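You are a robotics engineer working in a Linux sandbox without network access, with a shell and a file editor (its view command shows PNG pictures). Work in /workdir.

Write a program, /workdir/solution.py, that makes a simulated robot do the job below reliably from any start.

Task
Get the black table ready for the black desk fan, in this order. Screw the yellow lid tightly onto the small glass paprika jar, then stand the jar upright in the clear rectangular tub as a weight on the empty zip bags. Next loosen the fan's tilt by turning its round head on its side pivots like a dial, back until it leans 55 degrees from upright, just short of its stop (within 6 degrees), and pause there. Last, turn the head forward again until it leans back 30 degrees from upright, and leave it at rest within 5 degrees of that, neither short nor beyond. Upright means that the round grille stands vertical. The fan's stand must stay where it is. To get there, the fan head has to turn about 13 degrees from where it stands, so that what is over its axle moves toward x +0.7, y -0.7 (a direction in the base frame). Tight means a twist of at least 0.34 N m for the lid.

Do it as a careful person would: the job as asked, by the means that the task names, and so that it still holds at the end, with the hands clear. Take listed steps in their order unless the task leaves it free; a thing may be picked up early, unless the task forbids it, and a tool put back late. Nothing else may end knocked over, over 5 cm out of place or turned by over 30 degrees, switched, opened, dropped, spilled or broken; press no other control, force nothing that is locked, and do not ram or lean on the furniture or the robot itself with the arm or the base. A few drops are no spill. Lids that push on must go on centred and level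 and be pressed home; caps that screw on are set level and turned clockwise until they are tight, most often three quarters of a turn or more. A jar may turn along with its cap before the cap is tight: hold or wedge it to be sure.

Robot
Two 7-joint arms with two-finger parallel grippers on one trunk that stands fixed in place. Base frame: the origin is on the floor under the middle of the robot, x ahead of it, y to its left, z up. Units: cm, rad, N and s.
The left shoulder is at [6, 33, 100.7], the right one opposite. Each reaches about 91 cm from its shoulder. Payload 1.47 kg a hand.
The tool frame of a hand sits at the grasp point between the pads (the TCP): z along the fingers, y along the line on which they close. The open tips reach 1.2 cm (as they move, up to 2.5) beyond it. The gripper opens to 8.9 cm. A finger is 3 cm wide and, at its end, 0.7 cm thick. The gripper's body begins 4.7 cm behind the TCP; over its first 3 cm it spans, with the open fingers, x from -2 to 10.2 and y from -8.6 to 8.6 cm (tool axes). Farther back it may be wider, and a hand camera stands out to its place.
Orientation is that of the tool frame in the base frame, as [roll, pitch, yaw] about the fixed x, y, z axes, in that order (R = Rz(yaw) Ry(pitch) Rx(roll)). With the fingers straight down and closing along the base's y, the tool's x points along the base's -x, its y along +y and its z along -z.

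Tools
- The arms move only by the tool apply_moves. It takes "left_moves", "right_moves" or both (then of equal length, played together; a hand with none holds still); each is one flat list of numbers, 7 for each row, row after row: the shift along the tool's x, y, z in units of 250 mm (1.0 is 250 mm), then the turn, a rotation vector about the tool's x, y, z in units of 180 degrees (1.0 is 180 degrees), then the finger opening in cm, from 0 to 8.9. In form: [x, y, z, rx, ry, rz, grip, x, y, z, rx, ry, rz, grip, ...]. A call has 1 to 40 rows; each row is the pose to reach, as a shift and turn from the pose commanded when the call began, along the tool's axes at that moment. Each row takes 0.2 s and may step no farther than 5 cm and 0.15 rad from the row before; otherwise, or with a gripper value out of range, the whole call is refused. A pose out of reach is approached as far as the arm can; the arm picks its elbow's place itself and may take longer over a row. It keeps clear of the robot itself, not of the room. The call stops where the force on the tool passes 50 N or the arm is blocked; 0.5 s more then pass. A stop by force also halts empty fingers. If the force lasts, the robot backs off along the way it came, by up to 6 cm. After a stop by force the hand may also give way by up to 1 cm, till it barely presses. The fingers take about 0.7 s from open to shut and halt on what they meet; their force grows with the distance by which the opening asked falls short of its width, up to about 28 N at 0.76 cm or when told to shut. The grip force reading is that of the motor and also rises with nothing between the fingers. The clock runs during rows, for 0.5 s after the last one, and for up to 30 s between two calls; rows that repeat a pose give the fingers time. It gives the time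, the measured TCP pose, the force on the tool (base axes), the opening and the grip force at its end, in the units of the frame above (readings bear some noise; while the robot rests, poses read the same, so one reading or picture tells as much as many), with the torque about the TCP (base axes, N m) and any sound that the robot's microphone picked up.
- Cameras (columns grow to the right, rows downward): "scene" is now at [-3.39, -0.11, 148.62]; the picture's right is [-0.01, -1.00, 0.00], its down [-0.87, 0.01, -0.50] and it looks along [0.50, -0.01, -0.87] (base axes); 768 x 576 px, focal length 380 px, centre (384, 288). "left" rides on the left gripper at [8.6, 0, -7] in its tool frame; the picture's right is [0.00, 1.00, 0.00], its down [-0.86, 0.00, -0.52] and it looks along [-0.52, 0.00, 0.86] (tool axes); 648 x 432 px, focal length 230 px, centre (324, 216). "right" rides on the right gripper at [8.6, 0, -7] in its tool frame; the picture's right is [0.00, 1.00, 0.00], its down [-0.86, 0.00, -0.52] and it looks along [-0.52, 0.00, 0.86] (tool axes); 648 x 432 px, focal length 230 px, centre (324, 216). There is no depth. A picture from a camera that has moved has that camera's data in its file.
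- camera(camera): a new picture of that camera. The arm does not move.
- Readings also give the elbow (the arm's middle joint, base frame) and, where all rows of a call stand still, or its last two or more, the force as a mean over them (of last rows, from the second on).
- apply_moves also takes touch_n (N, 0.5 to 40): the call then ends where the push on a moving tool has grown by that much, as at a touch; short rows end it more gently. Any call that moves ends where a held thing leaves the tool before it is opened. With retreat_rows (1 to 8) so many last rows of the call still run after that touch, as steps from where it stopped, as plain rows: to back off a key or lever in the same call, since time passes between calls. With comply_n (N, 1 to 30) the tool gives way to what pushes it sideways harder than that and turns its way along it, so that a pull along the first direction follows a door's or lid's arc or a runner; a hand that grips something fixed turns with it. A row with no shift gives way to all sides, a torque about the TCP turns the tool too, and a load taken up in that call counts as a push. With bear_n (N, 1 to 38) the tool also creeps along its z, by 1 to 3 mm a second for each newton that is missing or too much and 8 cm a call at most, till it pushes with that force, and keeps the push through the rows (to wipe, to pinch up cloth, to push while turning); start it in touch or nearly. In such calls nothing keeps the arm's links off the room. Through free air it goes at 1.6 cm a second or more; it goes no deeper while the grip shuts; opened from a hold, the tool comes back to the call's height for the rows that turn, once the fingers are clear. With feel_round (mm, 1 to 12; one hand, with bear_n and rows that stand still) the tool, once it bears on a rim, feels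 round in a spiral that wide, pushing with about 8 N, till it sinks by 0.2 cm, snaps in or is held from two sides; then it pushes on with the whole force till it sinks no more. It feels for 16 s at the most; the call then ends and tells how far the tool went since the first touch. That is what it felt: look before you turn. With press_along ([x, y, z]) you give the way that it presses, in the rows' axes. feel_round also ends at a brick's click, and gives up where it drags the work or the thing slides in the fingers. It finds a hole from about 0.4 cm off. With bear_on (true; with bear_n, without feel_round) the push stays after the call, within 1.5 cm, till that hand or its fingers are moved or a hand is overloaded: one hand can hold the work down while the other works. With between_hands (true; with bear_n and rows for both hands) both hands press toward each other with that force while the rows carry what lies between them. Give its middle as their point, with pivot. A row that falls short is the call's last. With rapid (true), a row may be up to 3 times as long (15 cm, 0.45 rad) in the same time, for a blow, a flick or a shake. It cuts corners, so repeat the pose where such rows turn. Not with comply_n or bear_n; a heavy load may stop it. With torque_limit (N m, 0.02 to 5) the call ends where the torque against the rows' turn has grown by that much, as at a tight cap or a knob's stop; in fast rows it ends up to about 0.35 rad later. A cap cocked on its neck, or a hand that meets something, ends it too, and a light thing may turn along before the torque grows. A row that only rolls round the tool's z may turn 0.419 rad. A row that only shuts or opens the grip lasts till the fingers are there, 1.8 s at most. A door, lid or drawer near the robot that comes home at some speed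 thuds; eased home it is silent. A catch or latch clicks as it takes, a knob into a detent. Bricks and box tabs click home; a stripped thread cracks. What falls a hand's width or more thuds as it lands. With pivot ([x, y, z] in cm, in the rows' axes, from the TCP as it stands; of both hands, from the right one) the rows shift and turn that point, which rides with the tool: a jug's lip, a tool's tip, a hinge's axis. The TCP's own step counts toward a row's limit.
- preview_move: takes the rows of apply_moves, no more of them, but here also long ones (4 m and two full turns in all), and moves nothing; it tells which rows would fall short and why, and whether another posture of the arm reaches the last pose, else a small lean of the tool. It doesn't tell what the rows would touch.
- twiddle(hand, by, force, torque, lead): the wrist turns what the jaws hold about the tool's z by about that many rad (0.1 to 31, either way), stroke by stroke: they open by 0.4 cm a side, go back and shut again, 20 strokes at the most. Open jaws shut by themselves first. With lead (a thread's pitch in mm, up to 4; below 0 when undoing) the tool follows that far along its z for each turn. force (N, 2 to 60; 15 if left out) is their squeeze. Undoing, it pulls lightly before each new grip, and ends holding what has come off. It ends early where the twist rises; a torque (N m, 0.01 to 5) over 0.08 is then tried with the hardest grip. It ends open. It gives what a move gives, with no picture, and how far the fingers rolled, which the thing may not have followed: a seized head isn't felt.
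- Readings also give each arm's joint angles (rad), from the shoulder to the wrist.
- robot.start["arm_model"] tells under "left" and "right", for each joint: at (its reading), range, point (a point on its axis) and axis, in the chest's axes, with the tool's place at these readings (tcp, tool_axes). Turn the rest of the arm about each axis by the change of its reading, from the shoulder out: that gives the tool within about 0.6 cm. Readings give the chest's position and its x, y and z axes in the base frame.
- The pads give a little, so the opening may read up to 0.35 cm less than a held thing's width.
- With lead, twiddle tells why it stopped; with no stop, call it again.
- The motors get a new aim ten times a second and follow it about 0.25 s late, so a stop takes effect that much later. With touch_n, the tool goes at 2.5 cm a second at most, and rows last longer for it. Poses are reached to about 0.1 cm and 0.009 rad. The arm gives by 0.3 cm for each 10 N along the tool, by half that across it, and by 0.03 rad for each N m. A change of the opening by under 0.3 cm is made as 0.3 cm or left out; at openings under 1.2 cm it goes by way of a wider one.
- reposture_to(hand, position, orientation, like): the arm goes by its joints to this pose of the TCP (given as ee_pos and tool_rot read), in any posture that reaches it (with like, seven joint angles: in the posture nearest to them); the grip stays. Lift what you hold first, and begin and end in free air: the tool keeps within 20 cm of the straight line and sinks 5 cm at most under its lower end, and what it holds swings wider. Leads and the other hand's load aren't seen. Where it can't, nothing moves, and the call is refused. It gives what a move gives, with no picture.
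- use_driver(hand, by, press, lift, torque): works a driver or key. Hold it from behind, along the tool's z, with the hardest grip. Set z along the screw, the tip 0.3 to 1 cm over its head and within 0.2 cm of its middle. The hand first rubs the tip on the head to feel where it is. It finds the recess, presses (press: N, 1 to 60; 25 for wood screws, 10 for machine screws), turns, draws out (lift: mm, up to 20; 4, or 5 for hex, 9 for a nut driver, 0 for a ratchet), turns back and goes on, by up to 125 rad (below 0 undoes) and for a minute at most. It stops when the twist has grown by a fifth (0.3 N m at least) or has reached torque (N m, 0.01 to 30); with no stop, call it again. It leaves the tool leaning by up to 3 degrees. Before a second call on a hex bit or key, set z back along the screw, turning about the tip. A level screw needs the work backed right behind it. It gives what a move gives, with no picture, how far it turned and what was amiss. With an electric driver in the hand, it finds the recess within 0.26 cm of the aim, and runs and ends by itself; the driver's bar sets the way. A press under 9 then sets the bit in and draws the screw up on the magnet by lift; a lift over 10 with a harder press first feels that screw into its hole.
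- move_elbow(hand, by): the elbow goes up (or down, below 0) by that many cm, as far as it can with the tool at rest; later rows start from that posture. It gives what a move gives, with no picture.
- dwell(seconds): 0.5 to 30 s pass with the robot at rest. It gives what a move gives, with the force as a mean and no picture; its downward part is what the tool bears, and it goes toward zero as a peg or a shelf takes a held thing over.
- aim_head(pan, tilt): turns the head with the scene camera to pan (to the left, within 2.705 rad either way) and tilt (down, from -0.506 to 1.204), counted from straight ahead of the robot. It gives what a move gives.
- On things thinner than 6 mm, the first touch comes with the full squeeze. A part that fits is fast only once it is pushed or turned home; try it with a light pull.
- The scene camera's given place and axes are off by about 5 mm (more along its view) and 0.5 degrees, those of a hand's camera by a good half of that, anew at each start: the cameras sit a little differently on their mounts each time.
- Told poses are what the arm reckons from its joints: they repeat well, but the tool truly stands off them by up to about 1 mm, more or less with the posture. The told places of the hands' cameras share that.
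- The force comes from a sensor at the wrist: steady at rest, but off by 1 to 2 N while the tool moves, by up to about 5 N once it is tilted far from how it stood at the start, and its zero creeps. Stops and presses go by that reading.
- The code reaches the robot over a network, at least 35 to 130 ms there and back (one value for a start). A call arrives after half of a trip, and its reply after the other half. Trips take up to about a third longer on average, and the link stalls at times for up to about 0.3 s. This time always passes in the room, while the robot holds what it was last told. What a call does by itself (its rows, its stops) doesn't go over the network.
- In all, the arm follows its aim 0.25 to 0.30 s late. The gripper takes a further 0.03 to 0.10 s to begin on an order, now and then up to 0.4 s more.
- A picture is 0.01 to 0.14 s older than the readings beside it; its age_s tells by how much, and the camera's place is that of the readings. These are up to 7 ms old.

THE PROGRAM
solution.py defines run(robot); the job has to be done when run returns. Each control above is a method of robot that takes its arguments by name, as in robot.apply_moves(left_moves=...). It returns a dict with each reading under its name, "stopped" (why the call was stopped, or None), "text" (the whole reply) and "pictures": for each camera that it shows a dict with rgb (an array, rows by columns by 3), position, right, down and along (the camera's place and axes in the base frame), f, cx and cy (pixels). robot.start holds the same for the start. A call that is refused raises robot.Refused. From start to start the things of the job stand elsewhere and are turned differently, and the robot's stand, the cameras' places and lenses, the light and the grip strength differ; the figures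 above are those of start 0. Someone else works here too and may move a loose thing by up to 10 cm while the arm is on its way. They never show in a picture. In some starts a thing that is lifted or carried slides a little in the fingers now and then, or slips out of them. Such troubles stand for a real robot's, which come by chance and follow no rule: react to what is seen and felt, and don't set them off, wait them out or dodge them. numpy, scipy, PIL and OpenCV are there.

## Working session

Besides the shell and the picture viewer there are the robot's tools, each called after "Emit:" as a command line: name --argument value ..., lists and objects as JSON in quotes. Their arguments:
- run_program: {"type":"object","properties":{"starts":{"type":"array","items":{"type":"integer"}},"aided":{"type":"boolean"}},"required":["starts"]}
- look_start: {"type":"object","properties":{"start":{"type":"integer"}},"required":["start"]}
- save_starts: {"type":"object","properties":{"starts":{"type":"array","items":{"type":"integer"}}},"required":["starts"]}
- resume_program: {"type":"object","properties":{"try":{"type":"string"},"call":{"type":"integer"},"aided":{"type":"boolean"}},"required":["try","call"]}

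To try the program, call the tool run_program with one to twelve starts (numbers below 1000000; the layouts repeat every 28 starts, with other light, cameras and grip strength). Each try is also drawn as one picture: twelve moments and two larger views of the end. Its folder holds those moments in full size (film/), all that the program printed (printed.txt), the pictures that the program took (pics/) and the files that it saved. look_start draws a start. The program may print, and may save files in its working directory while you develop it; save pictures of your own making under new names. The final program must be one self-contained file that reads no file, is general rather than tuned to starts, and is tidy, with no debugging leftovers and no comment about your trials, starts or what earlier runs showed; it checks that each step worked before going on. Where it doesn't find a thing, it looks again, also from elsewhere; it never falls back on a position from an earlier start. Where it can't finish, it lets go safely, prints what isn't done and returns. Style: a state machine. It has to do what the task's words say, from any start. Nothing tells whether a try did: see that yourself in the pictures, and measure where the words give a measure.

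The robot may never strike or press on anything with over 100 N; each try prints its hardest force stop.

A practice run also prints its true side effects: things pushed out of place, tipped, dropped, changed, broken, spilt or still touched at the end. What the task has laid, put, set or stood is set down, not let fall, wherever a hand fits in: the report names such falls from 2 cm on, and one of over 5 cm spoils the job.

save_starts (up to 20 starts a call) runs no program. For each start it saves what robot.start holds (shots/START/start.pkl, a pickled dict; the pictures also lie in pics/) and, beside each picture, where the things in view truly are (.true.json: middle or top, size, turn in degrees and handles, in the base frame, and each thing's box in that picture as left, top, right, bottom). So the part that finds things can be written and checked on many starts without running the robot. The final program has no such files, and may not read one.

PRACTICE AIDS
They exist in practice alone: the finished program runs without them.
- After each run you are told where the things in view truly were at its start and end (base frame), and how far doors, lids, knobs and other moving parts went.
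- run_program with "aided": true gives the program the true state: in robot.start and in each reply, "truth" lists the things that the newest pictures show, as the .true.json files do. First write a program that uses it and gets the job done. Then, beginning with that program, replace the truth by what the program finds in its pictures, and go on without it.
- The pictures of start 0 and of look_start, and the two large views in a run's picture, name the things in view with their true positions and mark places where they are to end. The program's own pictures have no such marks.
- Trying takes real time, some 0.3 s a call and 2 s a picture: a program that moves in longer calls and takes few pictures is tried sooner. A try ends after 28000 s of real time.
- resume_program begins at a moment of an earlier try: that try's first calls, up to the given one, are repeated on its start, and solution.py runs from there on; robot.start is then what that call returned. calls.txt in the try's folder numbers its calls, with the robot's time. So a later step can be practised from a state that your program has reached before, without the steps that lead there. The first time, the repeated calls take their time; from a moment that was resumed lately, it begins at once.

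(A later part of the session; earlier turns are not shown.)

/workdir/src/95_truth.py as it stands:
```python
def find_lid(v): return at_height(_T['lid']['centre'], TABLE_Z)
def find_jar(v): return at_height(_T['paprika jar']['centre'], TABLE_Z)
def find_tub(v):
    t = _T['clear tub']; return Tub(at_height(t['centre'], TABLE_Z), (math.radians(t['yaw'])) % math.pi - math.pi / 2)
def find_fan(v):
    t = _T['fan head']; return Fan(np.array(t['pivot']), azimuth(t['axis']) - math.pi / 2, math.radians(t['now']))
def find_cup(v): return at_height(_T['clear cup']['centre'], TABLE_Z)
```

```bash
cd /workdir && cat src/00_head.py && cat src/10_vis.py
```

```text
"""Screw the lid onto the paprika jar, stand the jar in the tub, work the fan's tilt.

Lengths are in cm, angles in rad, forces in N, all in the robot's base frame.
"""
import math
from collections import Counter
from dataclasses import dataclass
from itertools import product

import cv2
import numpy as np
from scipy.ndimage import maximum_filter
from scipy.spatial.transform import Rotation

UP = np.array([0.0, 0.0, 1.0])

# The things of the job.
TABLE_Z = 72.0
LID_RADIUS, LID_HEIGHT = 1.95, 1.8
JAR_RADIUS, JAR_HEIGHT, CAPPED_HEIGHT = 2.15, 10.0, 10.4
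TUB_LENGTH, TUB_WIDTH, TUB_HEIGHT = 26.0, 15.1, 6.1
FAN_RADIUS, FAN_AXLE_HEIGHT = 9.1, 10.6

# What is asked.
BACK_TILT, FINAL_TILT = math.radians(55), math.radians(30)
TIGHT_TORQUE = 0.34

# The robot.
SHOULDER = {"left": np.array([6.0, 33.0, 100.7]), "right": np.array([6.0, -33.0, 100.7])}
WIDE_OPEN = 8.9
FINGERTIP = 2.4
HAND_CAMERA = np.array([8.6, 0.0, -7.0])


class Setback(Exception):
    """A step did not work out."""


# ---------------------------------------------------------------- geometry

def unit(v):
    v = np.asarray(v, float)
    return v / np.linalg.norm(v)


def heading(angle):
    return np.array([math.cos(angle), math.sin(angle), 0.0])


def azimuth(v):
    return math.atan2(v[1], v[0])


def level_distance(p, q):
    return math.hypot(p[0] - q[0], p[1] - q[1])


def at_height(p, z):
    return np.array([p[0], p[1], z], float)


def frame(z, x):
    """Tool axes with the fingers along z and the camera as nearly as can be toward x."""
    z = unit(z)
    x = unit(x - z * np.dot(x, z))
    return np.column_stack([x, np.cross(z, x), z])


def down(yaw):
    """Fingers straight down, the camera on the side that yaw points to."""
    return frame(-UP, heading(yaw))


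def bearing(hand, position):
    """The way from the shoulder to a place: the yaw at which the wrist is in the middle of its range."""
    return azimuth(position - SHOULDER[hand])


def to_lean_and_yaw(axes, middle):
    """Tool axes as a lean from straight down and a yaw within half a turn of middle."""
    normal = np.cross(-UP, axes[:, 2])
    size = np.linalg.norm(normal)
    lean = normal / size * math.atan2(size, -axes[2, 2]) if size > 1e-9 else np.zeros(3)
    yaw = azimuth(Rotation.from_rotvec(-lean).apply(axes[:, 0]))
    return np.array([lean[0], lean[1], middle + math.remainder(yaw - middle, math.tau)])


def from_lean_and_yaw(c):
    return Rotation.from_rotvec([c[0], c[1], 0]).as_matrix() @ down(c[2])


def circle(centre, radius, u=(1, 0, 0), v=(0, 1, 0), count=36):
    t = np.linspace(0, math.tau, count, endpoint=False)[:, None]
    return centre + radius * (np.cos(t) * u + np.sin(t) * v)


@dataclass
class Fan:
    """The fan: middle of its axle, the way that it leans back to, and how far."""
    pivot: np.ndarray
    yaw: float
    tilt: float

    @property
    def back(self):
        return heading(self.yaw)

    @property
    def axle(self):
        return heading(self.yaw + math.pi / 2)

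    @property
    def top(self):
        return self.back * math.sin(self.tilt) + UP * math.cos(self.tilt)

    @property
    def front(self):
        return UP * math.sin(self.tilt) - self.back * math.cos(self.tilt)

    def point(self, up, out):
        return self.pivot + self.top * up + self.front * out

    def ring(self, radius, out, count=36):
        return circle(self.point(0, out), radius, self.axle, self.top, count)

    def outline(self):
        rings = [(FAN_RADIUS, 0), (8.2, 1.5), (5, 2.8), (2.5, 3.3), (7.7, -2.3), (3, -7)]
        posts = [self.pivot + self.axle * side - UP * drop - self.back * drop * 0.22
                 for side in (-10.3, 10.3) for drop in range(-1, 11)]
        return np.vstack([self.ring(*r) for r in rings] + posts)


@dataclass
class Tub:
    """The tub: middle of its foot and the way of its long sides."""
    middle: np.ndarray
    yaw: float

    def outline(self):
        along, across = heading(self.yaw) * TUB_LENGTH / 2, heading(self.yaw + math.pi / 2) * TUB_WIDTH / 2
        t = np.linspace(-1, 1, 20)[:, None]
        sides = [along * t + across * s for s in (-1, 1)] + [across * t + along * s for s in (-1, 1)]
        return np.vstack(sides) + self.middle + UP * TUB_HEIGHT


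def jar_outline(foot):
    return np.vstack([circle(foot + UP * h, JAR_RADIUS, count=16) for h in np.linspace(1, JAR_HEIGHT, 7)])


def cup_outline(foot):
    return np.vstack([circle(foot + UP * h, 2.7 + 0.11 * h, count=24) for h in np.linspace(1, 15, 8)])


def clearance(position, axes, opening, points):
    """Least distance from the hand, taken as a few boxes in tool axes, to the points."""
    half = opening / 2
    boxes = [((-1.5, -half - 1.6, -2.5), (1.5, half + 1.6, FINGERTIP)),
             ((-2.0, -half / 2 - 6.3, -9.0), (2.0, half / 2 + 6.3, -2.5)),
             ((0.0, -4.5, -11.0), (10.2, 4.5, -4.7)),
             ((-4.5, -4.5, -25.0), (4.5, 4.5, -8.0))]
    local = (points - position) @ axes
    least = math.inf
    for low, high in boxes:
        beyond = np.maximum(np.array(low) - local, local - np.array(high))
        gap = np.linalg.norm(np.maximum(beyond, 0), axis=1) + np.minimum(beyond.max(axis=1), 0)
        least = min(least, gap.min())
    return least


# ---------------------------------------------------------------- seeing

class View:
    """A picture with its camera. shift corrects the camera's told place, in its own axes."""

    def __init__(self, picture, slack, shift=(0, 0, 0)):
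        self.slack = slack
        self.rgb = np.asarray(picture["rgb"], np.float32)
        self.axes = np.column_stack([picture["right"], picture["down"], picture["along"]])
        self.eye = np.asarray(picture["position"], float) + self.axes @ shift
        self.focal, self.centre = float(picture["f"]), np.array([picture["cx"], picture["cy"]], float) - 0.5
        self.blurred = {}

        # The way that edges run, as a doubled angle, so that clutter sums to nothing.
        tone = cv2.GaussianBlur(np.sqrt(self.rgb + 8), (0, 0), 0.7)
        gx, gy = cv2.Scharr(tone, -1, 1, 0) / 32, cv2.Scharr(tone, -1, 0, 1) / 32
        xx, yy, xy = (gx * gx).mean(axis=2), (gy * gy).mean(axis=2), (gx * gy).mean(axis=2)
        strength = np.sqrt((xx + yy) * (xx + yy + 0.25)) + 1e-4
        self.edges = np.dstack([yy - xx, -2 * xy]) / strength[..., None]

        red, green, blue = np.moveaxis(self.rgb, 2, 0)
        self.yellow = np.clip((np.minimum(red, green) - blue) / (np.maximum(red, green) + 30) * 5 - 0.6, 0, 1)

    def project(self, points):
        local = (points - self.eye) @ self.axes
        return self.centre + self.focal * local[..., :2] / np.maximum(local[..., 2:], 0.1)

    @staticmethod
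    def sample(layer, pixels):
        count = pixels.size // 2
        sheet = np.resize(pixels.astype(np.float32), (count // 512 + 1, 512, 2))
        values = cv2.remap(layer, sheet, None, cv2.INTER_LINEAR)
        return values.reshape(-1, *layer.shape[2:])[:count].reshape(*pixels.shape[:-1], *layer.shape[2:])

    def support(self, points, tangents, step):
        """How well the picture's edges follow the contour points, from -1 to 1; step sets the blur."""
        distance = np.linalg.norm(points.reshape(-1, 3).mean(axis=0) - self.eye)
        blur = 0.35 * int(np.clip(step * self.focal / distance, 2, 12))
        if blur not in self.blurred:
            self.blurred[blur] = cv2.GaussianBlur(self.edges, (0, 0), blur)
        pixels = self.project(points)
        dx, dy = np.moveaxis(self.project(points + 0.05 * tangents) - pixels, -1, 0)
        along, askew = np.moveaxis(self.sample(self.blurred[blur], pixels), -1, 0)
        return ((along * (dx * dx - dy * dy) + askew * 2 * dx * dy) / (dx * dx + dy * dy + 1e-9)).mean(axis=-1)


def headings(yaws):
    return np.stack([np.cos(yaws), np.sin(yaws), 0 * yaws], axis=-1)


def on_table(poses, height):
    return poses[..., None, :3] * [1, 1, 0] + UP * (TABLE_Z + height)


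@dataclass
class RoundShape:
    """An upright round thing; a pose is the middle of its foot."""
    arcs: list     # radius, height, first and last angle from the side that faces the eye
    wall: list     # radius and height along its side
    yellow: list   # distance toward the eye and height of spots that are yellow

    def __call__(self, view, poses, step):
        toward = (view.eye - poses[..., None, :]) * [1, 1, 0]
        distance = np.linalg.norm(toward, axis=-1, keepdims=True) + 1e-6
        near = toward / distance
        aside = np.cross(UP, near)
        points, tangents = [], []
        for radius, height, first, last in self.arcs:
            t = np.linspace(first, last, round((last - first) * 4))[:, None]
            points.append(UP * height + radius * (np.cos(t) * near + np.sin(t) * aside))
            tangents.append(np.cos(t) * aside - np.sin(t) * near)
        radius, height = np.array(self.wall).T[..., None]
        cosine = np.minimum(radius / distance, 1)
        for side in (-1, 1):
            outward = cosine * near + side * np.sqrt(1 - cosine ** 2) * aside
            points.append(UP * height + radius * outward)
            tangents.append(UP + outward * (radius[-1] - radius[0]) / (height[-1] - height[0]))
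        score = view.support(poses[..., None, :] + np.concatenate(points, -2), np.concatenate(tangents, -2), step)
        if self.yellow:
            out, height = np.array(self.yellow).T[..., None]
            spots = view.project(poses[..., None, :] + near * out + UP * height)
            score = score * np.minimum(0.3 + 1.4 * view.sample(view.yellow, spots).mean(axis=-1), 1)
        return score


def lid_parts(z):
    """Arcs, wall and yellow spots of the lid with its lower edge at the height z."""
    return ([(1.93, z + 1.75, -3.0, 3.0), (1.9, z, -1.0, 1.0)], [(1.97, z + 0.7), (1.97, z + 1.3)],
            [(1.9, z + 0.6), (1.9, z + 1.2), (0.9, z + 1.8), (-0.9, z + 1.8)])


LABEL_ARCS = [(2.15, 0.8, -1.2, 1.2), (2.12, 5.9, -1.2, 1.2), (1.85, 6.9, -1.0, 1.0)]
MOUTH_ARCS = [(1.65, JAR_HEIGHT, -3.0, 3.0), (1.3, 8.4, 2.2, 4.1)]
JAR_WALL = [(2.2, h) for h in np.arange(0.8, 7.6, 0.6)]
CAP_ARCS, _, CAP_SPOTS = lid_parts(CAPPED_HEIGHT - LID_HEIGHT)

lid_shape = RoundShape(*lid_parts(0))
open_jar_shape = RoundShape(LABEL_ARCS + MOUTH_ARCS, JAR_WALL, [])
capped_jar_shape = RoundShape(LABEL_ARCS + CAP_ARCS, JAR_WALL, CAP_SPOTS)
cup_shape = RoundShape([(4.3, 15.0, -3.0, 3.0), (4.2, 13.0, -3.0, 3.0), (2.45, 0.55, -3.0, 3.0)],
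                       [(2.75 + 0.11 * h, h) for h in range(1, 11)], [])


def tub_shape(view, poses, step):
    """The tub's rim, a rectangle with round corners; a pose is x, y and yaw."""
    corner = 3.3
    half = np.array([TUB_LENGTH, TUB_WIDTH]) / 2 - corner
    angles = np.repeat(np.arange(16) * math.tau / 16, [6, 1, 1, 1, 12, 1, 1, 1] * 2)
    normals = np.column_stack([np.cos(angles), np.sin(angles)]).round(6)
    rim = half * np.sign(normals) + corner * normals
    for axis, count in ((0, 12), (1, 6)):
        rim[normals[:, axis] == 0, axis] = np.tile(np.linspace(-1, 1, count), 2) * half[axis]
    along, across = headings(poses[..., 2:3]), headings(poses[..., 2:3] + math.pi / 2)
    points = on_table(poses, TUB_HEIGHT) + along * rim[:, :1] + across * rim[:, 1:]
    return view.support(points, across * normals[:, :1] - along * normals[:, 1:], step)


# Radius, distance before the axle and number of points of the grille's rim, wire ring and hub.
FAN_RINGS = [(8.7, 0.35, 48), (9.1, 0.35, 48), (8.75, -0.35, 24), (9.1, -0.35, 24), (8.17, 1.42, 64),
             (1.87, 3.3, 20), (2.27, 3.25, 20), (2.55, 2.95, 12)]


def fan_shape(view, poses, step):
    """The rings of the fan's grille; a pose is x, y, yaw and tilt."""
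    back, axle = headings(poses[..., 2:3]), headings(poses[..., 2:3] + math.pi / 2)
    sine, cosine = np.sin(poses[..., 3:4, None]), np.cos(poses[..., 3:4, None])
    top, front = back * sine + UP * cosine, UP * sine - back * cosine
    rings = np.array([(radius, out, k * math.tau / count) for radius, out, count in FAN_RINGS for k in range(count)])
    radius, out, t = rings[::5 if poses.size > 1000 else 1].T[..., None]
    points = on_table(poses, FAN_AXLE_HEIGHT) + front * out + radius * (np.cos(t) * axle + np.sin(t) * top)
    return view.support(points, np.cos(t) * top - np.sin(t) * axle, step)


def search(views, shape, ranges, keep_off=()):
    """The best pose on the grid that the ranges span, x and y first, and how well it matches."""
    poses = np.stack(np.meshgrid(*ranges, indexing="ij"), axis=-1)
    step = ranges[0][1] - ranges[0][0]
    total = 0
    for view in views:
        scores = shape(view, poses, step)
        reach = 2 * round(view.slack / step) + 1
        total = total + 0.9 * maximum_filter(scores, (reach, reach) + (1,) * (scores.ndim - 2)) + 0.1 * scores
    for other in keep_off:
        total[np.linalg.norm(poses[..., :2] - other[:2], axis=-1) < 3.5] = -1
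    return poses.reshape(total.size, -1)[total.argmax()], total.max() / len(views)


def refine(views, shape, pose, steps):
    """Climb from the pose to the nearest best match, with ever shorter steps."""
    ways = np.array(list(product(*[(0, -s, s) if s else (0,) for s in steps])))
    for scale in (1, 0.5, 0.25, 0.1):
        for _ in range(12):
            scores = np.mean([shape(view, pose + ways * scale, 2 * steps[0] * scale) for view in views], axis=0)
            pose = pose + ways[scores.argmax()] * scale
            if scores.argmax() == 0:
                break
    return pose, scores.max()


def around(middle, reach, step):
    return middle + np.arange(-round(reach / step), round(reach / step) + 1) * step


def spot(views, shape, least, keep_off=(), z=TABLE_Z):
    """Roughly where a round thing stands, anywhere within reach on the table; None if not seen."""
    foot, score = search(views, shape, [np.arange(24, 76, 0.4), np.arange(-40, 32, 0.4), [z]], keep_off)
    note('   spot', np.round(foot, 1), round(score, 2), least)
    return foot if score > least else None


def pinpoint(views, shape, least, near, reach=12.0):
    """Just where a round thing stands, within reach of a place; None if not seen."""
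    foot, _ = search(views, shape, [around(near[0], reach, 0.25), around(near[1], reach, 0.25), [near[2]]])
    foot, score = refine(views, shape, foot, [0.15, 0.15, 0])
    note('   pinpoint', np.round(foot, 2), round(score, 2), least)
    return foot if score > least else None


def lid_depth(view, position, axes):
    """How far along the fingers the lower edge of the lid that they hold lies from the TCP."""
    side, depth = np.meshgrid(around(0, 0.4, 0.05), around(2.65, 2.0, 0.05))
    scores = lid_shape(view, position + side[..., None] * axes[:, 1] + depth[..., None] * axes[:, 2], 0.15)
    note('   depth', depth.flat[scores.argmax()].round(2), scores.max().round(2))
    return depth.flat[scores.argmax()]


def find_tub(views):
    pose, score = search(views, tub_shape, [np.arange(24, 60, 0.8), np.arange(-4, 42, 0.8), np.arange(-1.5, 1.6, 0.1)])
    note('   tub', np.round(pose, 2), round(score, 2))
    return Tub(at_height(pose, TABLE_Z), pose[2]) if score > 0.25 else None


def find_fan(views, near=None):
    if near is None:
        pose, score = search(views, fan_shape, [np.arange(46, 80, 0.8), np.arange(-38, 0, 0.8),
                                                np.arange(-1.8, 0.3, 0.2), [0.55, 0.75, 0.95]])
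    else:
        pose, _ = search(views, fan_shape, [around(near.pivot[0], 4, 0.5), around(near.pivot[1], 4, 0.5),
                                            around(near.yaw, 0.24, 0.12), np.arange(0.2, 1.15, 0.1)])
        pose, score = refine(views, fan_shape, pose, [0.4, 0.4, 0.06, 0.06])
    note('   fan', np.round(pose * [1, 1, 1, 57.3], 2), round(score, 2))
    return Fan(at_height(pose, TABLE_Z + FAN_AXLE_HEIGHT), pose[2], pose[3]) if score > 0.24 else None


def camera_shift(views, feet, height):
    """From where one thing seems to be with the camera on several sides of it: its true place,
    the camera's shift from its told place, and the largest misfit."""
    rows = []
    for view, foot in zip(views, feet):
        ray = foot + UP * height - view.eye
        slide = view.axes[:, :2] - np.outer(ray / ray[2], view.axes[2, :2])
        rows.append(np.hstack([np.eye(2), -slide[:2]]))
    system, seen = np.vstack(rows), np.concatenate([foot[:2] for foot in feet])
    answer = np.linalg.lstsq(system, seen, rcond=None)[0]
    return at_height(answer, feet[0][2]), np.array([*answer[2:], 0.0]), np.abs(system @ answer - seen).max()
```

```bash
cd /workdir && cat src/20_body.py && cat src/90_dev.py && cat build.sh
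```

```text
# ---------------------------------------------------------------- the robot

class Body:
    """Moves and readings of the robot, in terms of poses in the base frame."""

    def __init__(self, robot):
        self.robot = robot
        self.reading = robot.start
        self.opening = {hand: WIDE_OPEN for hand in SHOULDER}
        self.camera_shift = {}

    def do(self, control, **arguments):
        try:
            self.reading = getattr(self.robot, control)(**arguments)
        except self.robot.Refused as refusal:
            raise Setback(f"{control} was refused: {refusal}") from None
        return self.reading

    def position(self, hand):
        return np.array(self.reading[hand + "_ee_pos"], float)

    def axes(self, hand):
        return Rotation.from_euler("xyz", self.reading[hand + "_tool_rot"]).as_matrix()

    def force(self, hand):
        return np.array(self.reading[hand + "_wrist_force"], float)

    def twist(self, hand):
        return self.reading[hand + "_moment"][2]

    def width(self, hand):
        return self.reading[hand + "_gripper_width"]

    def rows(self, hand, steps, **options):
        """Play rows of (shift in cm, turn in rad), both in tool axes; tells why they stopped."""
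        moves = []
        for shift, turn in steps:
            moves += [*np.divide(shift, 25), *np.divide(turn, math.pi), self.opening[hand]]
        return self.do("apply_moves", **{hand + "_moves": [float(v) for v in moves]}, **options)["stopped"]

    def hold_still(self, hand, count=1, **options):
        return self.rows(hand, [(np.zeros(3), np.zeros(3))] * count, **options)

    def set_grip(self, hand, opening):
        self.opening[hand] = opening
        self.hold_still(hand)
        return self.width(hand)

    def glide(self, hand, position, axes=None, step=4.0, settle=0, **options):
        """Go straight to a pose; tells why the move stopped, or None."""
        axes = self.axes(hand) if axes is None else axes
        for _ in range(6):
            here, now = self.position(hand), self.axes(hand)
            start = to_lean_and_yaw(now, bearing(hand, here))
            change = to_lean_and_yaw(axes, bearing(hand, position)) - start
            count = max(1, math.ceil(np.linalg.norm(position - here) / step),
                        math.ceil((abs(change[2]) + np.linalg.norm(change[:2])) / 0.13))
            shares = [k / count for k in range(1, count + 1)] + [1.0] * settle
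            last_part = len(shares) <= 36
            steps = [(now.T @ (position - here) * s,
                      Rotation.from_matrix(now.T @ from_lean_and_yaw(start + change * s)).as_rotvec())
                     for s in (shares if last_part else shares[:24])]
            stopped = self.rows(hand, steps, **options)
            if stopped or last_part:
                break
        return stopped

    def move(self, hand, position, axes=None, within=0.6, **options):
        """Go straight to a pose through free air and make sure that the hand got there."""
        axes = self.axes(hand) if axes is None else axes
        for _ in range(3):
            stopped = self.glide(hand, position, axes, **options)
            if stopped:
                raise Setback(f"the {hand} hand was stopped: {stopped}")
            turned = Rotation.from_matrix(axes.T @ self.axes(hand)).magnitude()
            if np.linalg.norm(self.position(hand) - position) < within and turned < within / 15 + 0.01:
                return
        raise Setback(f"the {hand} hand does not reach {np.round(position, 1)}")

    def rise(self, hand, z):
        if self.position(hand)[2] < z - 0.5:
            self.glide(hand, at_height(self.position(hand), z))

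    def reposture(self, hand, position, axes, like):
        orientation = Rotation.from_matrix(axes).as_euler("xyz")
        reply = self.do("reposture_to", hand=hand, position=[float(v) for v in position],
                        orientation=[float(v) for v in orientation], like=like)
        if reply["stopped"]:
            raise Setback(f"the {hand} arm was stopped: {reply['stopped']}")

    def picture(self, camera):
        picture = self.robot.camera(camera=camera)["pictures"][camera]
        if camera in self.camera_shift:
            return View(picture, 0.1, self.camera_shift[camera])
        return View(picture, 0.9 if camera == "scene" else 0.45)

    def picture_from(self, position, axes):
        """A picture by the right hand, from as near to the pose as it gets."""
        stopped = self.glide("right", position, axes, settle=1)
        if stopped:
            raise Setback(f"the right hand was stopped: {stopped}")
        return self.picture("right")

    def look(self, target, direction, distance, yaw):
        """A picture of the target, seen along the direction and clear of the hand's own fingers."""
        axes = frame(direction, heading(yaw)) @ frame([-math.sin(0.36), 0, math.cos(0.36)], heading(0)).T
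        return self.picture_from(target - unit(direction) * distance - axes @ HAND_CAMERA, axes)

    def look_round(self, foot, height):
        """Three pictures from over a place, each with the camera on another side of it."""
        middle = bearing("right", foot)
        sense = math.copysign(1, self.axes("right")[:, 0] @ heading(middle + math.pi / 2))
        return [self.picture_from(foot + UP * height, down(middle + turn * sense)) for turn in (1.9, 0, -1.9)]


# ---- dev shim
import pickle, inspect, time as _time
_log = open('log.txt', 'w', buffering=1)
_T = {}
_PICS = []
_S = ['']
def note(*a):
    if isinstance(a[0], str) and a[0] == 'STATE': _S[0] = a[1]
    print(*a, file=_log)
def truth(n): return _T.get(n, {'now': None})
class _Spy:
    def __init__(s, r):
        s.r, s.start, s.Refused, s.n, s.last = r, r.start, r.Refused, 0, {}
        s.see(r.start); s.read = r.start
    def see(s, r):
        for t in r.get('truth') or []:
            _T[t['name']] = t
        for k in ('lid', 'paprika jar', 'clear tub', 'fan head', 'clear cup'):
            if k in _T:
                t = _T[k]; v = (t['centre'], t.get('tilt'), t.get('yaw', t.get('now')))
                if s.last.get(k) != v: note('      T', k, *v)
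                s.last[k] = v
    def __getattr__(s, name):
        def f(**kw):
            r = getattr(s.r, name)(**kw); s.n += 1
            st = [x.function for x in inspect.stack(0)[2:8] if x.function not in ('run', 'do', 'rows', 'glide', '<module>', '_job_run')]
            h = 'left' if 'left_moves' in kw or kw.get('hand') == 'left' or kw.get('camera') == 'left' else 'right'
            if name == 'camera':
                c = kw['camera']; nm = '%03d_%s_%s' % (s.n, _S[0], c)
                note(s.n, 'pic', nm)
                p = r['pictures'][c]
                d = {'pic': {k: np.array(v) for k, v in p.items() if k != 'rgb'}, 'png': cv2.imencode('.png', p['rgb'])[1], 'truth': r.get('truth'), 'known': dict(_T),
                     'read': {k: v for k, v in s.read.items() if k.startswith(('left', 'right'))}}
                pickle.dump(d, open(nm + '.pkl', 'wb'))
            else:
                s.read = r
                opt = {k: v for k, v in kw.items() if not k.endswith('_moves') and k not in ('like', 'hand', 'position', 'orientation')}
                note(s.n, '/'.join(st[:2]), h[0], opt or '', r[h + '_ee_pos'], 'yaw %.2f' % to_lean_and_yaw(Rotation.from_euler('xyz', r[h + '_tool_rot']).as_matrix(), 0)[2], 'F', r[h + '_wrist_force'], 'Mz', r[h + '_moment'][2], 'w', r[h + '_gripper_width'], ('q', np.round(r[h + '_joint angles'], 1).tolist()) if name == 'reposture_to' else '', ('STOP ' + r['stopped'][:150]) if r['stopped'] else '',
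                     *[l for l in r['text'].split('\n') if 'sound' in l.lower() or 'heard' in l.lower()])
            s.see(r)
            return r
        return f
_job_run = run
def run(robot):
    try:
        _job_run(_Spy(robot))
    except Exception:
        import traceback; note(traceback.format_exc()); print(traceback.format_exc()[-300:])
    note('cpu', _time.process_time())
#!/bin/bash
cd /workdir
case $1 in
 truth) cat src/00_head.py src/10_vis.py src/20_body.py src/30_job.py src/90_dev.py src/95_truth.py > solution.py;;
 dev) cat src/00_head.py src/10_vis.py src/20_body.py src/30_job.py src/90_dev.py > solution.py;;
 final) cat src/00_head.py src/10_vis.py src/20_body.py src/30_job.py | grep -v '^ *note(' > solution.py;;
esac
python -c "import ast;ast.parse(open('solution.py').read())"
```

```bash
cd /workdir && cat src/30_job.py
```

```text
# ---------------------------------------------------------------- the job

TRAVEL_Z = 103.0
PARKED = {"left": (np.array([24.0, 50.0, 113.0]), down(0.3)), "right": (np.array([40.0, -38.0, 106.0]), down(-0.5))}
POSTURE = {"left": [-0.5, -0.7, -0.1, 2.2, 0.0, 1.6, 0.0], "right": [-0.2, -0.5, 0.0, 2.2, 0.0, 1.4, 0.3]}

# The left arm goes by these two poses into the posture in which it takes the jar from the side.
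SIDE_LEAN = 0.26
LEFT_VIA = (np.array([35.0, 28.0, 110.0]), down(-0.5))
LEFT_READY = (np.array([40.0, 16.0, 102.0]), frame(heading(0.1) - UP * math.tan(SIDE_LEAN), UP))
SIDE_POSTURE = [0.5, 0.8, 0.6, 2.1, -2.4, 1.4, 2.5]

# Sets of looks at the table, taken in turn: x and y looked at, direction, distance, yaw.
SURVEYS = [[(45, -12, [0.1, 0.55, -1], 42, -1.8), (46, -4, [0.1, -0.45, -1], 40, 1.8), (47, -8, [0.55, 0, -1], 42, 2.6)],
           [(48, -16, [0.4, 0.3, -1], 40, -1.5), (46, -6, [-0.2, 0, -1], 38, 0.6), (48, -4, [0.4, -0.3, -1], 40, 2.3)]]

# Heights of the TCP over the foot of what it takes.
LID_GRIP, JAR_GRIP, SIDE_GRIP = 2.65, 6.6, 3.5
SEATED_LID_Z = TABLE_Z + 8.85
STROKE = 1.2
MOST_VISITS = 8

STEPS = {"lid": "the lid is not screwed tight",
         "jar": "the jar does not stand in the tub",
         "back": "the fan's head has not paused at 55 degrees",
         "forward": "the fan's head is not left at 30 degrees"}


def seen(thing, name):
    if thing is None:
        raise Setback(f"the {name} is not in sight")
    return thing


class Job:
    """The state machine. Each state is a method that returns the next one."""

    def __init__(self, robot):
        self.body = Body(robot)
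        self.visits = Counter()
        self.done = set()
        self.lid = self.jar = self.cup = self.tub = self.fan = self.fan_home = None
        self.capped = False     # the lid sits on the jar, tight or not
        self.picked_at = None   # the pose in which the right hand took up what it carries
        self.lid_depth = None   # how the lid looked in the fingers when it was taken
        self.side = 0.0         # the way that the left hand points when it holds the jar
        self.overshoot = {1: 0.0, -1: 0.0}

    def run(self):
        state = self.survey
        while state:
            self.visits[state.__name__] += 1
            if self.visits[state.__name__] > MOST_VISITS:
                state = self.give_up
            note('STATE', state.__name__)
            try:
                state = state()
            except Setback as setback:
                note('SETBACK', setback)
                print(f"{state.__name__}: {setback}")
                state = self.recover
        print("; ".join(f"NOT DONE: {text}" for step, text in STEPS.items() if step not in self.done) or "All done.")

    # ------------------------------------------------------------ helpers

    def obstacles(self):
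        cup = [] if self.cup is None else [cup_outline(self.cup)]
        return np.vstack([self.fan.outline(), self.tub.outline()] + cup)

    def free_yaw(self, grasp, opening, points):
        """The yaw in which the right hand has the most room for a grasp from above."""
        turns = np.arange(-2.3, 2.35, 0.1)
        middle = bearing("right", grasp)
        return middle + max(turns, key=lambda turn: min(clearance(grasp, down(middle + turn), opening, points), 3.0)
                            - 0.05 * abs(turn + 0.6))

    def side_grasp(self, side):
        along = unit(heading(side) - UP * math.tan(SIDE_LEAN))
        return self.jar + UP * SIDE_GRIP - along * 0.8, frame(along, UP)

    def free_side(self):
        """The way from which the left hand takes the jar, so that both hands have room."""
        points, straight = self.obstacles(), bearing("left", self.jar)

        def room(side):
            position, axes = self.side_grasp(side)
            left = [clearance(position - axes[:, 2] * back, axes, 7.0, points) for back in (0, 4, 8)]
            right = [clearance(self.jar + UP * 11, down(side + turn), 5.2, points)
                     for turn in np.linspace(-STROKE, STROKE, 5) / 2]
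            return min(*left, *right, 3.0)
        side = max(straight + np.arange(0.45, 1.06, 0.05), key=lambda s: room(s) - 0.2 * abs(s - straight - 0.55))
        note('   side', round(side, 2), round(side - straight, 2), round(room(side), 1))
        return side

    def holds(self, hand, radius):
        return abs(self.body.width(hand) - 2 * radius + 0.05) < 0.25

    def grip(self, hand, radius, name):
        width = self.body.set_grip(hand, 0)
        if not self.holds(hand, radius):
            raise Setback(f"the {hand} hand closed to {width} cm, which is not the {name}")

    def lower_freely(self, position, name):
        if self.body.glide("right", position, touch_n=4):
            raise Setback(f"the right hand met something on its way down to the {name}")

    def left_is_sideways(self):
        return self.body.axes("left")[2, 2] > -0.5

    def ready_left(self):
        if not self.left_is_sideways():
            self.body.opening["left"] = 7.0
            self.body.move("left", *LEFT_VIA, within=2)
            self.body.reposture("left", *LEFT_READY, SIDE_POSTURE)

    def let_go(self, hand):
        """Open the hand if it is shut on something, and draw it clear along its fingers."""
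        body = self.body
        if body.opening[hand] == 0 and body.width(hand) > 1:
            body.set_grip(hand, min(body.width(hand) + 2, WIDE_OPEN))
        if body.position(hand)[2] < TABLE_Z + 18:
            body.glide(hand, body.position(hand) - body.axes(hand)[:, 2] * 7)

    def park(self, hand):
        body = self.body
        if hand == "left" and self.left_is_sideways():
            if body.position(hand)[2] < TABLE_Z + 18:
                body.glide(hand, body.position(hand) - body.axes(hand)[:, 2] * 3 + UP * 15)
            body.glide(hand, *LEFT_READY)
            body.reposture(hand, *LEFT_VIA, POSTURE[hand])
        body.rise(hand, TRAVEL_Z)
        body.opening[hand] = WIDE_OPEN
        body.reposture(hand, *PARKED[hand], POSTURE[hand])

    def put_back(self):
        """Set what the right hand carries down where it was taken from."""
        body, (position, axes) = self.body, self.picked_at
        body.rise("right", position[2] + 9)
        body.glide("right", at_height(position, body.position("right")[2]), axes, step=2.5)
        body.glide("right", position - UP * 1.5, axes, touch_n=3)

    def withdraw(self):
        if self.picked_at and self.body.width("right") > 3:
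            self.put_back()
        self.picked_at = None
        self.let_go("right")
        self.let_go("left")
        self.body.rise("right", TRAVEL_Z)
        self.park("right")
        self.park("left")

    # ------------------------------------------------------------ finding the things

    def survey(self):
        body = self.body
        if self.visits["survey"] == 1:
            self.withdraw()
            body.do("aim_head", pan=-0.1, tilt=1.0)
        looks = SURVEYS[(self.visits["survey"] - 1) % len(SURVEYS)]
        views = [body.picture("scene")] + [body.look(at_height(look, TABLE_Z), *look[2:]) for look in looks]
        self.cup = spot(views, cup_shape, 0.3)
        self.tub = seen(find_tub(views), "tub")
        self.fan = seen(find_fan(views), "fan")
        if "jar" in self.done:
            return self.check_fan
        self.jar = spot(views, capped_jar_shape, 0.25) if self.capped else None
        if self.jar is not None:
            return self.pick_jar if "lid" in self.done else self.locate_jar
        self.lid = seen(spot(views, lid_shape, 0.35), "lid")
        others = [thing for thing in (self.lid, self.cup) if thing is not None]
        self.jar = seen(spot(views, open_jar_shape, 0.23, keep_off=others), "jar")
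        self.capped = False
        self.done.clear()
        return self.locate_jar if body.camera_shift else self.calibrate

    def calibrate(self):
        """Seen from three sides, the lid tells how the right camera really sits on its mount."""
        views = self.body.look_round(self.lid, 18)
        feet = [seen(pinpoint([view], lid_shape, 0.3, self.lid), "lid") for view in views]
        lid, shift, misfit = camera_shift(views, feet, LID_HEIGHT)
        note('   calibrated', lid.round(2), shift.round(2), round(misfit, 2))
        if misfit > 0.2 or level_distance(lid, self.lid) > 2:
            self.lid = feet[-1]
            return self.calibrate
        self.lid, self.body.camera_shift["right"] = lid, shift
        return self.locate_jar

    def jar_shape(self):
        return capped_jar_shape if self.capped else open_jar_shape

    def locate_jar(self):
        expected = self.jar
        self.body.rise("right", TABLE_Z + 19)
        self.jar = seen(pinpoint(self.body.look_round(expected, 19), self.jar_shape(), 0.25, expected), "jar")
        if level_distance(self.jar, expected) > 2:
            return self.locate_jar
        self.side = self.free_side()
        return self.bring_lid if self.picked_at or self.capped else self.pick_lid

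    # ------------------------------------------------------------ the lid

    def pick_lid(self):
        body = self.body
        self.ready_left()
        yaw = self.free_yaw(self.lid + UP * LID_GRIP, 6.0, np.vstack([self.obstacles(), jar_outline(self.jar)]))
        body.opening["right"] = 6.0
        body.rise("right", TABLE_Z + 18)
        for height, leeway in ((18, 0.25), (8, 0.4)):
            lid = seen(pinpoint([body.picture_from(self.lid + UP * height, down(yaw))], lid_shape, 0.3, self.lid), "lid")
            if level_distance(lid, self.lid) > leeway:
                self.lid = lid
                return self.pick_lid
        self.lower_freely(self.lid + UP * LID_GRIP, "lid")
        self.grip("right", LID_RADIUS, "lid")
        self.picked_at = body.position("right"), body.axes("right")
        self.lid_depth = lid_depth(body.picture("right"), *self.picked_at)
        return self.bring_lid

    def lid_bottom(self):
        """The height of the held lid's lower edge, allowing for its sliding in the fingers."""
        position, axes = self.body.position("right"), self.body.axes("right")
        slid = lid_depth(self.body.picture("right"), position, axes) - self.lid_depth
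        return position[2] - (self.picked_at[0][2] - TABLE_Z) - slid

    def bring_lid(self):
        """The right hand waits over the jar, just so high that its camera sees the mouth."""
        body = self.body
        self.ready_left()
        body.rise("right", TABLE_Z + JAR_HEIGHT + LID_GRIP + 2)
        body.move("right", self.jar + UP * 18, down(self.side + STROKE / 2), step=2.5)
        return self.hold_jar

    def hold_jar(self):
        body = self.body
        position, axes = self.side_grasp(self.side)
        for standoff in (UP * 15 - axes[:, 2] * 10, -axes[:, 2] * 6):
            body.move("left", position + standoff, axes, within=1.0)
            if self.picked_at and not self.holds("right", LID_RADIUS):
                raise Setback("the lid has left the fingers")
            jar = pinpoint([body.picture("right")], self.jar_shape(), 0.2, self.jar, reach=1.5)
            if jar is None or level_distance(jar, self.jar) > 0.5:
                self.park("left")
                return self.locate_jar
        body.move("left", position, axes, step=1.5, within=0.15)
        self.grip("left", JAR_RADIUS, "jar")
        return self.screw_lid if self.capped else self.seat_lid

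    def seat_lid(self):
        body = self.body
        tries = self.visits["seat_lid"]
        gap = self.lid_bottom() - TABLE_Z - JAR_HEIGHT
        body.move("right", at_height(self.jar, body.position("right")[2] - gap + 0.6), within=0.15, settle=1)
        body.hold_still("right", 3, bear_n=10, feel_round=min(2 + 2 * tries, 10))
        if not self.holds("right", LID_RADIUS):
            raise Setback("the lid has left the fingers")
        bottom = self.lid_bottom()
        note('   seated', round(bottom - SEATED_LID_Z, 2))
        if bottom > SEATED_LID_Z + 0.55:
            body.glide("right", body.position("right") + UP * 1.0)
            return self.seat_lid
        self.jar, self.capped, self.picked_at = at_height(body.position("right"), TABLE_Z), True, None
        return self.screw_lid

    def regrip_lid(self, height):
        body = self.body
        body.set_grip("right", 5.4)
        body.move("right", self.jar + UP * height, down(self.side + STROKE / 2), within=0.2)
        at_rest = body.twist("right")
        self.grip("right", LID_RADIUS, "lid")
        return at_rest

    def screw_lid(self):
        body = self.body
        for stroke in range(10):
            if stroke or body.opening["right"]:
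                self.regrip_lid(11.2)
            turn = [(np.zeros(3), UP * STROKE * k / 12) for k in range(1, 13)]
            stopped = body.rows("right", turn, bear_n=8, torque_limit=0.25)
            if stopped and "torque" in stopped:
                return self.tighten_lid
            if stopped:
                raise Setback(f"screwing was stopped: {stopped}")
        raise Setback("the lid turns without getting tight")

    def tighten_lid(self):
        body = self.body
        at_rest = self.regrip_lid(11.0)
        twists = []
        while len(twists) < 36 and max(twists, default=0) < 1.45 * TIGHT_TORQUE:
            body.rows("right", [(np.zeros(3), UP * 0.025)])
            twists.append(body.twist("right") - at_rest)
        note('   twists', np.round(twists, 2))
        if max(twists) < 1.2 * TIGHT_TORQUE:
            # The jar slips in the left hand, so the table has to help to hold it.
            self.regrip_lid(11.0)
            turn = [(np.zeros(3), UP * 0.03 * k) for k in range(1, 31)]
            stopped = body.rows("right", turn, bear_n=22, torque_limit=1.25 * TIGHT_TORQUE)
            if not (stopped and "torque" in stopped):
                self.regrip_lid(11.2)
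                return self.screw_lid
        self.done.add("lid")
        self.let_go("right")
        body.rise("right", TABLE_Z + 21)
        self.let_go("left")
        self.park("left")
        return self.pick_jar

    # ------------------------------------------------------------ the jar

    def pick_jar(self):
        body = self.body
        self.tub = find_tub([body.picture("scene")]) or self.tub
        yaw = self.free_yaw(self.jar + UP * JAR_GRIP, 6.5, self.obstacles())
        body.opening["right"] = 6.5
        body.rise("right", TABLE_Z + 21)
        for height, leeway in ((21, 0.3), (14, 0.4)):
            view = body.picture_from(self.jar + UP * height, down(yaw))
            jar = seen(pinpoint([view], capped_jar_shape, 0.25, self.jar), "jar with its lid")
            if level_distance(jar, self.jar) > leeway:
                self.jar = jar
                return self.pick_jar
        self.lower_freely(self.jar + UP * JAR_GRIP, "jar")
        self.grip("right", JAR_RADIUS, "jar")
        self.picked_at = body.position("right"), body.axes("right")
        return self.place_jar

    def place_jar(self):
        body = self.body
        outward = (self.tub.middle - SHOULDER["right"]) * [1, 1, 0]
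        goal = self.tub.middle - unit(outward) * np.clip(np.linalg.norm(outward) - 68, 0, 2)
        over = goal + UP * (TUB_HEIGHT + JAR_GRIP + 3)
        body.move("right", at_height(body.position("right"), over[2]), step=2.5, within=1)
        body.move("right", over, down(self.tub.yaw), step=2.5, within=1, settle=1)
        expected = self.tub.middle
        self.tub = seen(find_tub([body.picture("right"), body.picture("scene")]), "tub")
        if level_distance(self.tub.middle, expected) > 1.5:
            return self.place_jar
        touched = (body.glide("right", goal + UP * (JAR_GRIP + 2.5), touch_n=4)
                   or body.glide("right", goal + UP * (JAR_GRIP - 1.6), touch_n=3, step=0.2))
        if not touched or body.position("right")[2] > TABLE_Z + JAR_GRIP + 2.5 or body.width("right") < 3:
            raise Setback("the jar did not come down on the bags")
        self.jar, self.picked_at = at_height(body.position("right"), TABLE_Z + 0.6), None
        self.let_go("right")
        if not self.jar_stands(body.picture_from(self.jar + UP * 20, body.axes("right"))):
            raise Setback("the jar does not stand where it was set down")
        self.done.add("jar")
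        self.park("right")
        return self.check_fan

    def jar_stands(self, view):
        return pinpoint([view], lid_shape, 0.25, self.jar + UP * (CAPPED_HEIGHT - LID_HEIGHT), reach=2) is not None

    # ------------------------------------------------------------ the fan

    def check_fan(self):
        body, fan = self.body, self.fan
        body.opening["right"] = WIDE_OPEN
        body.rise("right", TRAVEL_Z)
        looks = [(fan.axle * 0.8 + fan.back * 0.3 - UP * 0.8, 29, -1.9),
                 (fan.axle * 0.1 + fan.back * 0.1 - UP, 25, 0.2),
                 (fan.axle * 0.1 + fan.back * 0.8 - UP * 0.8, 29, 2.0)]
        middle = bearing("right", fan.pivot)
        views = [body.look(fan.pivot, direction, distance, middle + turn) for direction, distance, turn in looks]
        self.fan = seen(find_fan(views, near=fan), "fan")
        self.fan_home = self.fan_home or self.fan
        body.rise("right", TRAVEL_Z)
        if "back" not in self.done:
            return self.tilt_back if self.fan.tilt < BACK_TILT - math.radians(3) else self.pause
        if abs(self.fan.tilt - FINAL_TILT) < math.radians(2.5):
            self.done.add("forward")
            return self.finish
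        return self.tilt_back if self.fan.tilt < FINAL_TILT else self.tilt_forward

    def push_head(self, hand, axes, up, out, target, foot):
        """Turn the fan's head to the target tilt with shut fingertips, pushing at fan.point(up, out).

        The push is aimed at the table under the stand, foot cm behind the axle, so that the
        stand is pressed down rather than tipped or shoved.
        """
        body, fan = self.body, self.fan
        sense = 1 if target > fan.tilt else -1
        reach, contact = axes[:, 2] * FINGERTIP, fan.point(up, out)
        aim = fan.back * foot - UP * FAN_AXLE_HEIGHT
        line = unit(fan.pivot + aim - contact)
        body.opening[hand] = 0
        body.move(hand, contact - reach - axes[:, 2] * 14, axes)
        body.move(hand, contact - reach - line * 2, axes)
        body.do("dwell", seconds=0.5)
        unloaded = body.force(hand)
        if not body.glide(hand, contact - reach + line * 1.5, axes, step=0.15, touch_n=2):
            raise Setback("the fingertips did not meet the fan's head")
        for _ in range(30):
            tip = body.position(hand) + reach - fan.pivot
            tip -= fan.axle * (tip @ fan.axle)
            radius, radial = np.linalg.norm(tip), unit(tip)
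            tangent = np.cross(fan.axle, radial) * sense
            upward = tip * math.copysign(1, up)
            tilt = math.atan2(upward @ fan.back, upward[2]) + math.asin(out / radius) * math.copysign(1, up)
            to_go = (target - tilt) * sense * radius
            push, line = unloaded - body.force(hand), unit(aim - tip)
            note('   push', round(math.degrees(tilt), 1), np.round(push, 1), truth('fan head')['now'])
            if to_go < 0.05 or np.linalg.norm(push) > 30:
                break
            wanted = max(push @ tangent, 3) * (line @ radial) / (line @ tangent)
            ease = np.clip((wanted - push @ radial) / 60, -0.15, 0.15)
            body.glide(hand, body.position(hand) + tangent * min(0.3, to_go) + radial * ease, axes, settle=2)
        body.glide(hand, body.position(hand) - line * 3, axes)
        body.move(hand, body.position(hand) - axes[:, 2] * 14, axes)

    def aim(self, target, state):
        """Where to push to: a little farther if a push before has ended short of the target."""
        again = self.last_push == (target, state)
        self.last_push = target, state
        return target + (np.clip(target - self.fan.tilt, -0.07, 0.07) if again else 0)

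    last_push = None

    def tilt_back(self):
        fan = self.fan
        axes = frame(heading(bearing("right", fan.pivot)) * 0.15 - UP, fan.axle)
        self.push_head("right", axes, 8.4, 0.58, self.aim(FINAL_TILT if "back" in self.done else BACK_TILT, 1), 7.5)
        return self.check_fan

    def pause(self):
        self.body.do("dwell", seconds=3)
        self.done.add("back")
        return self.tilt_forward

    def tilt_forward(self):
        """The left hand pushes the grille's lower half, while the right one stops the stand from behind."""
        body, fan = self.body, self.fan
        along = fan.axle * math.sin(0.52) - UP * math.cos(0.52)
        stop = at_height(fan.pivot + fan.axle * 2.5 + fan.back * 13.4, TABLE_Z + 1.2) - along * FINGERTIP
        body.opening["right"] = 0
        body.move("right", stop + fan.back * 3 + UP * 24, frame(along, fan.back))
        body.move("right", stop + fan.back * 1.5 + UP * 4)
        self.lower_freely(stop + fan.back * 1.5, "fan's stand")
        body.glide("right", stop, step=0.2)
        axes = frame(fan.back * math.sin(0.6) - UP * math.cos(0.6), fan.axle)
        self.push_head("left", axes, -6.5, 2.37, self.aim(FINAL_TILT, -1), 0.5)
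        body.move("right", stop + fan.back * 1.5)
        body.move("right", stop + fan.back * 3 + UP * 24)
        self.park("left")
        return self.check_fan

    # ------------------------------------------------------------ the end

    def finish(self):
        self.park("right")
        if not self.jar_stands(self.body.picture("scene")):
            self.done -= {"jar", "back", "forward"}
            raise Setback("the jar no longer stands in the tub")
        moved = level_distance(self.fan.pivot, self.fan_home.pivot)
        if moved > 1:
            print(f"The fan's stand has moved by {moved:.1f} cm.")

    def recover(self):
        self.withdraw()
        return self.survey

    def give_up(self):
        try:
            self.withdraw()
        except Setback as setback:
            print(f"The hands are not clear: {setback}")


def run(robot):
    Job(robot).run()
```

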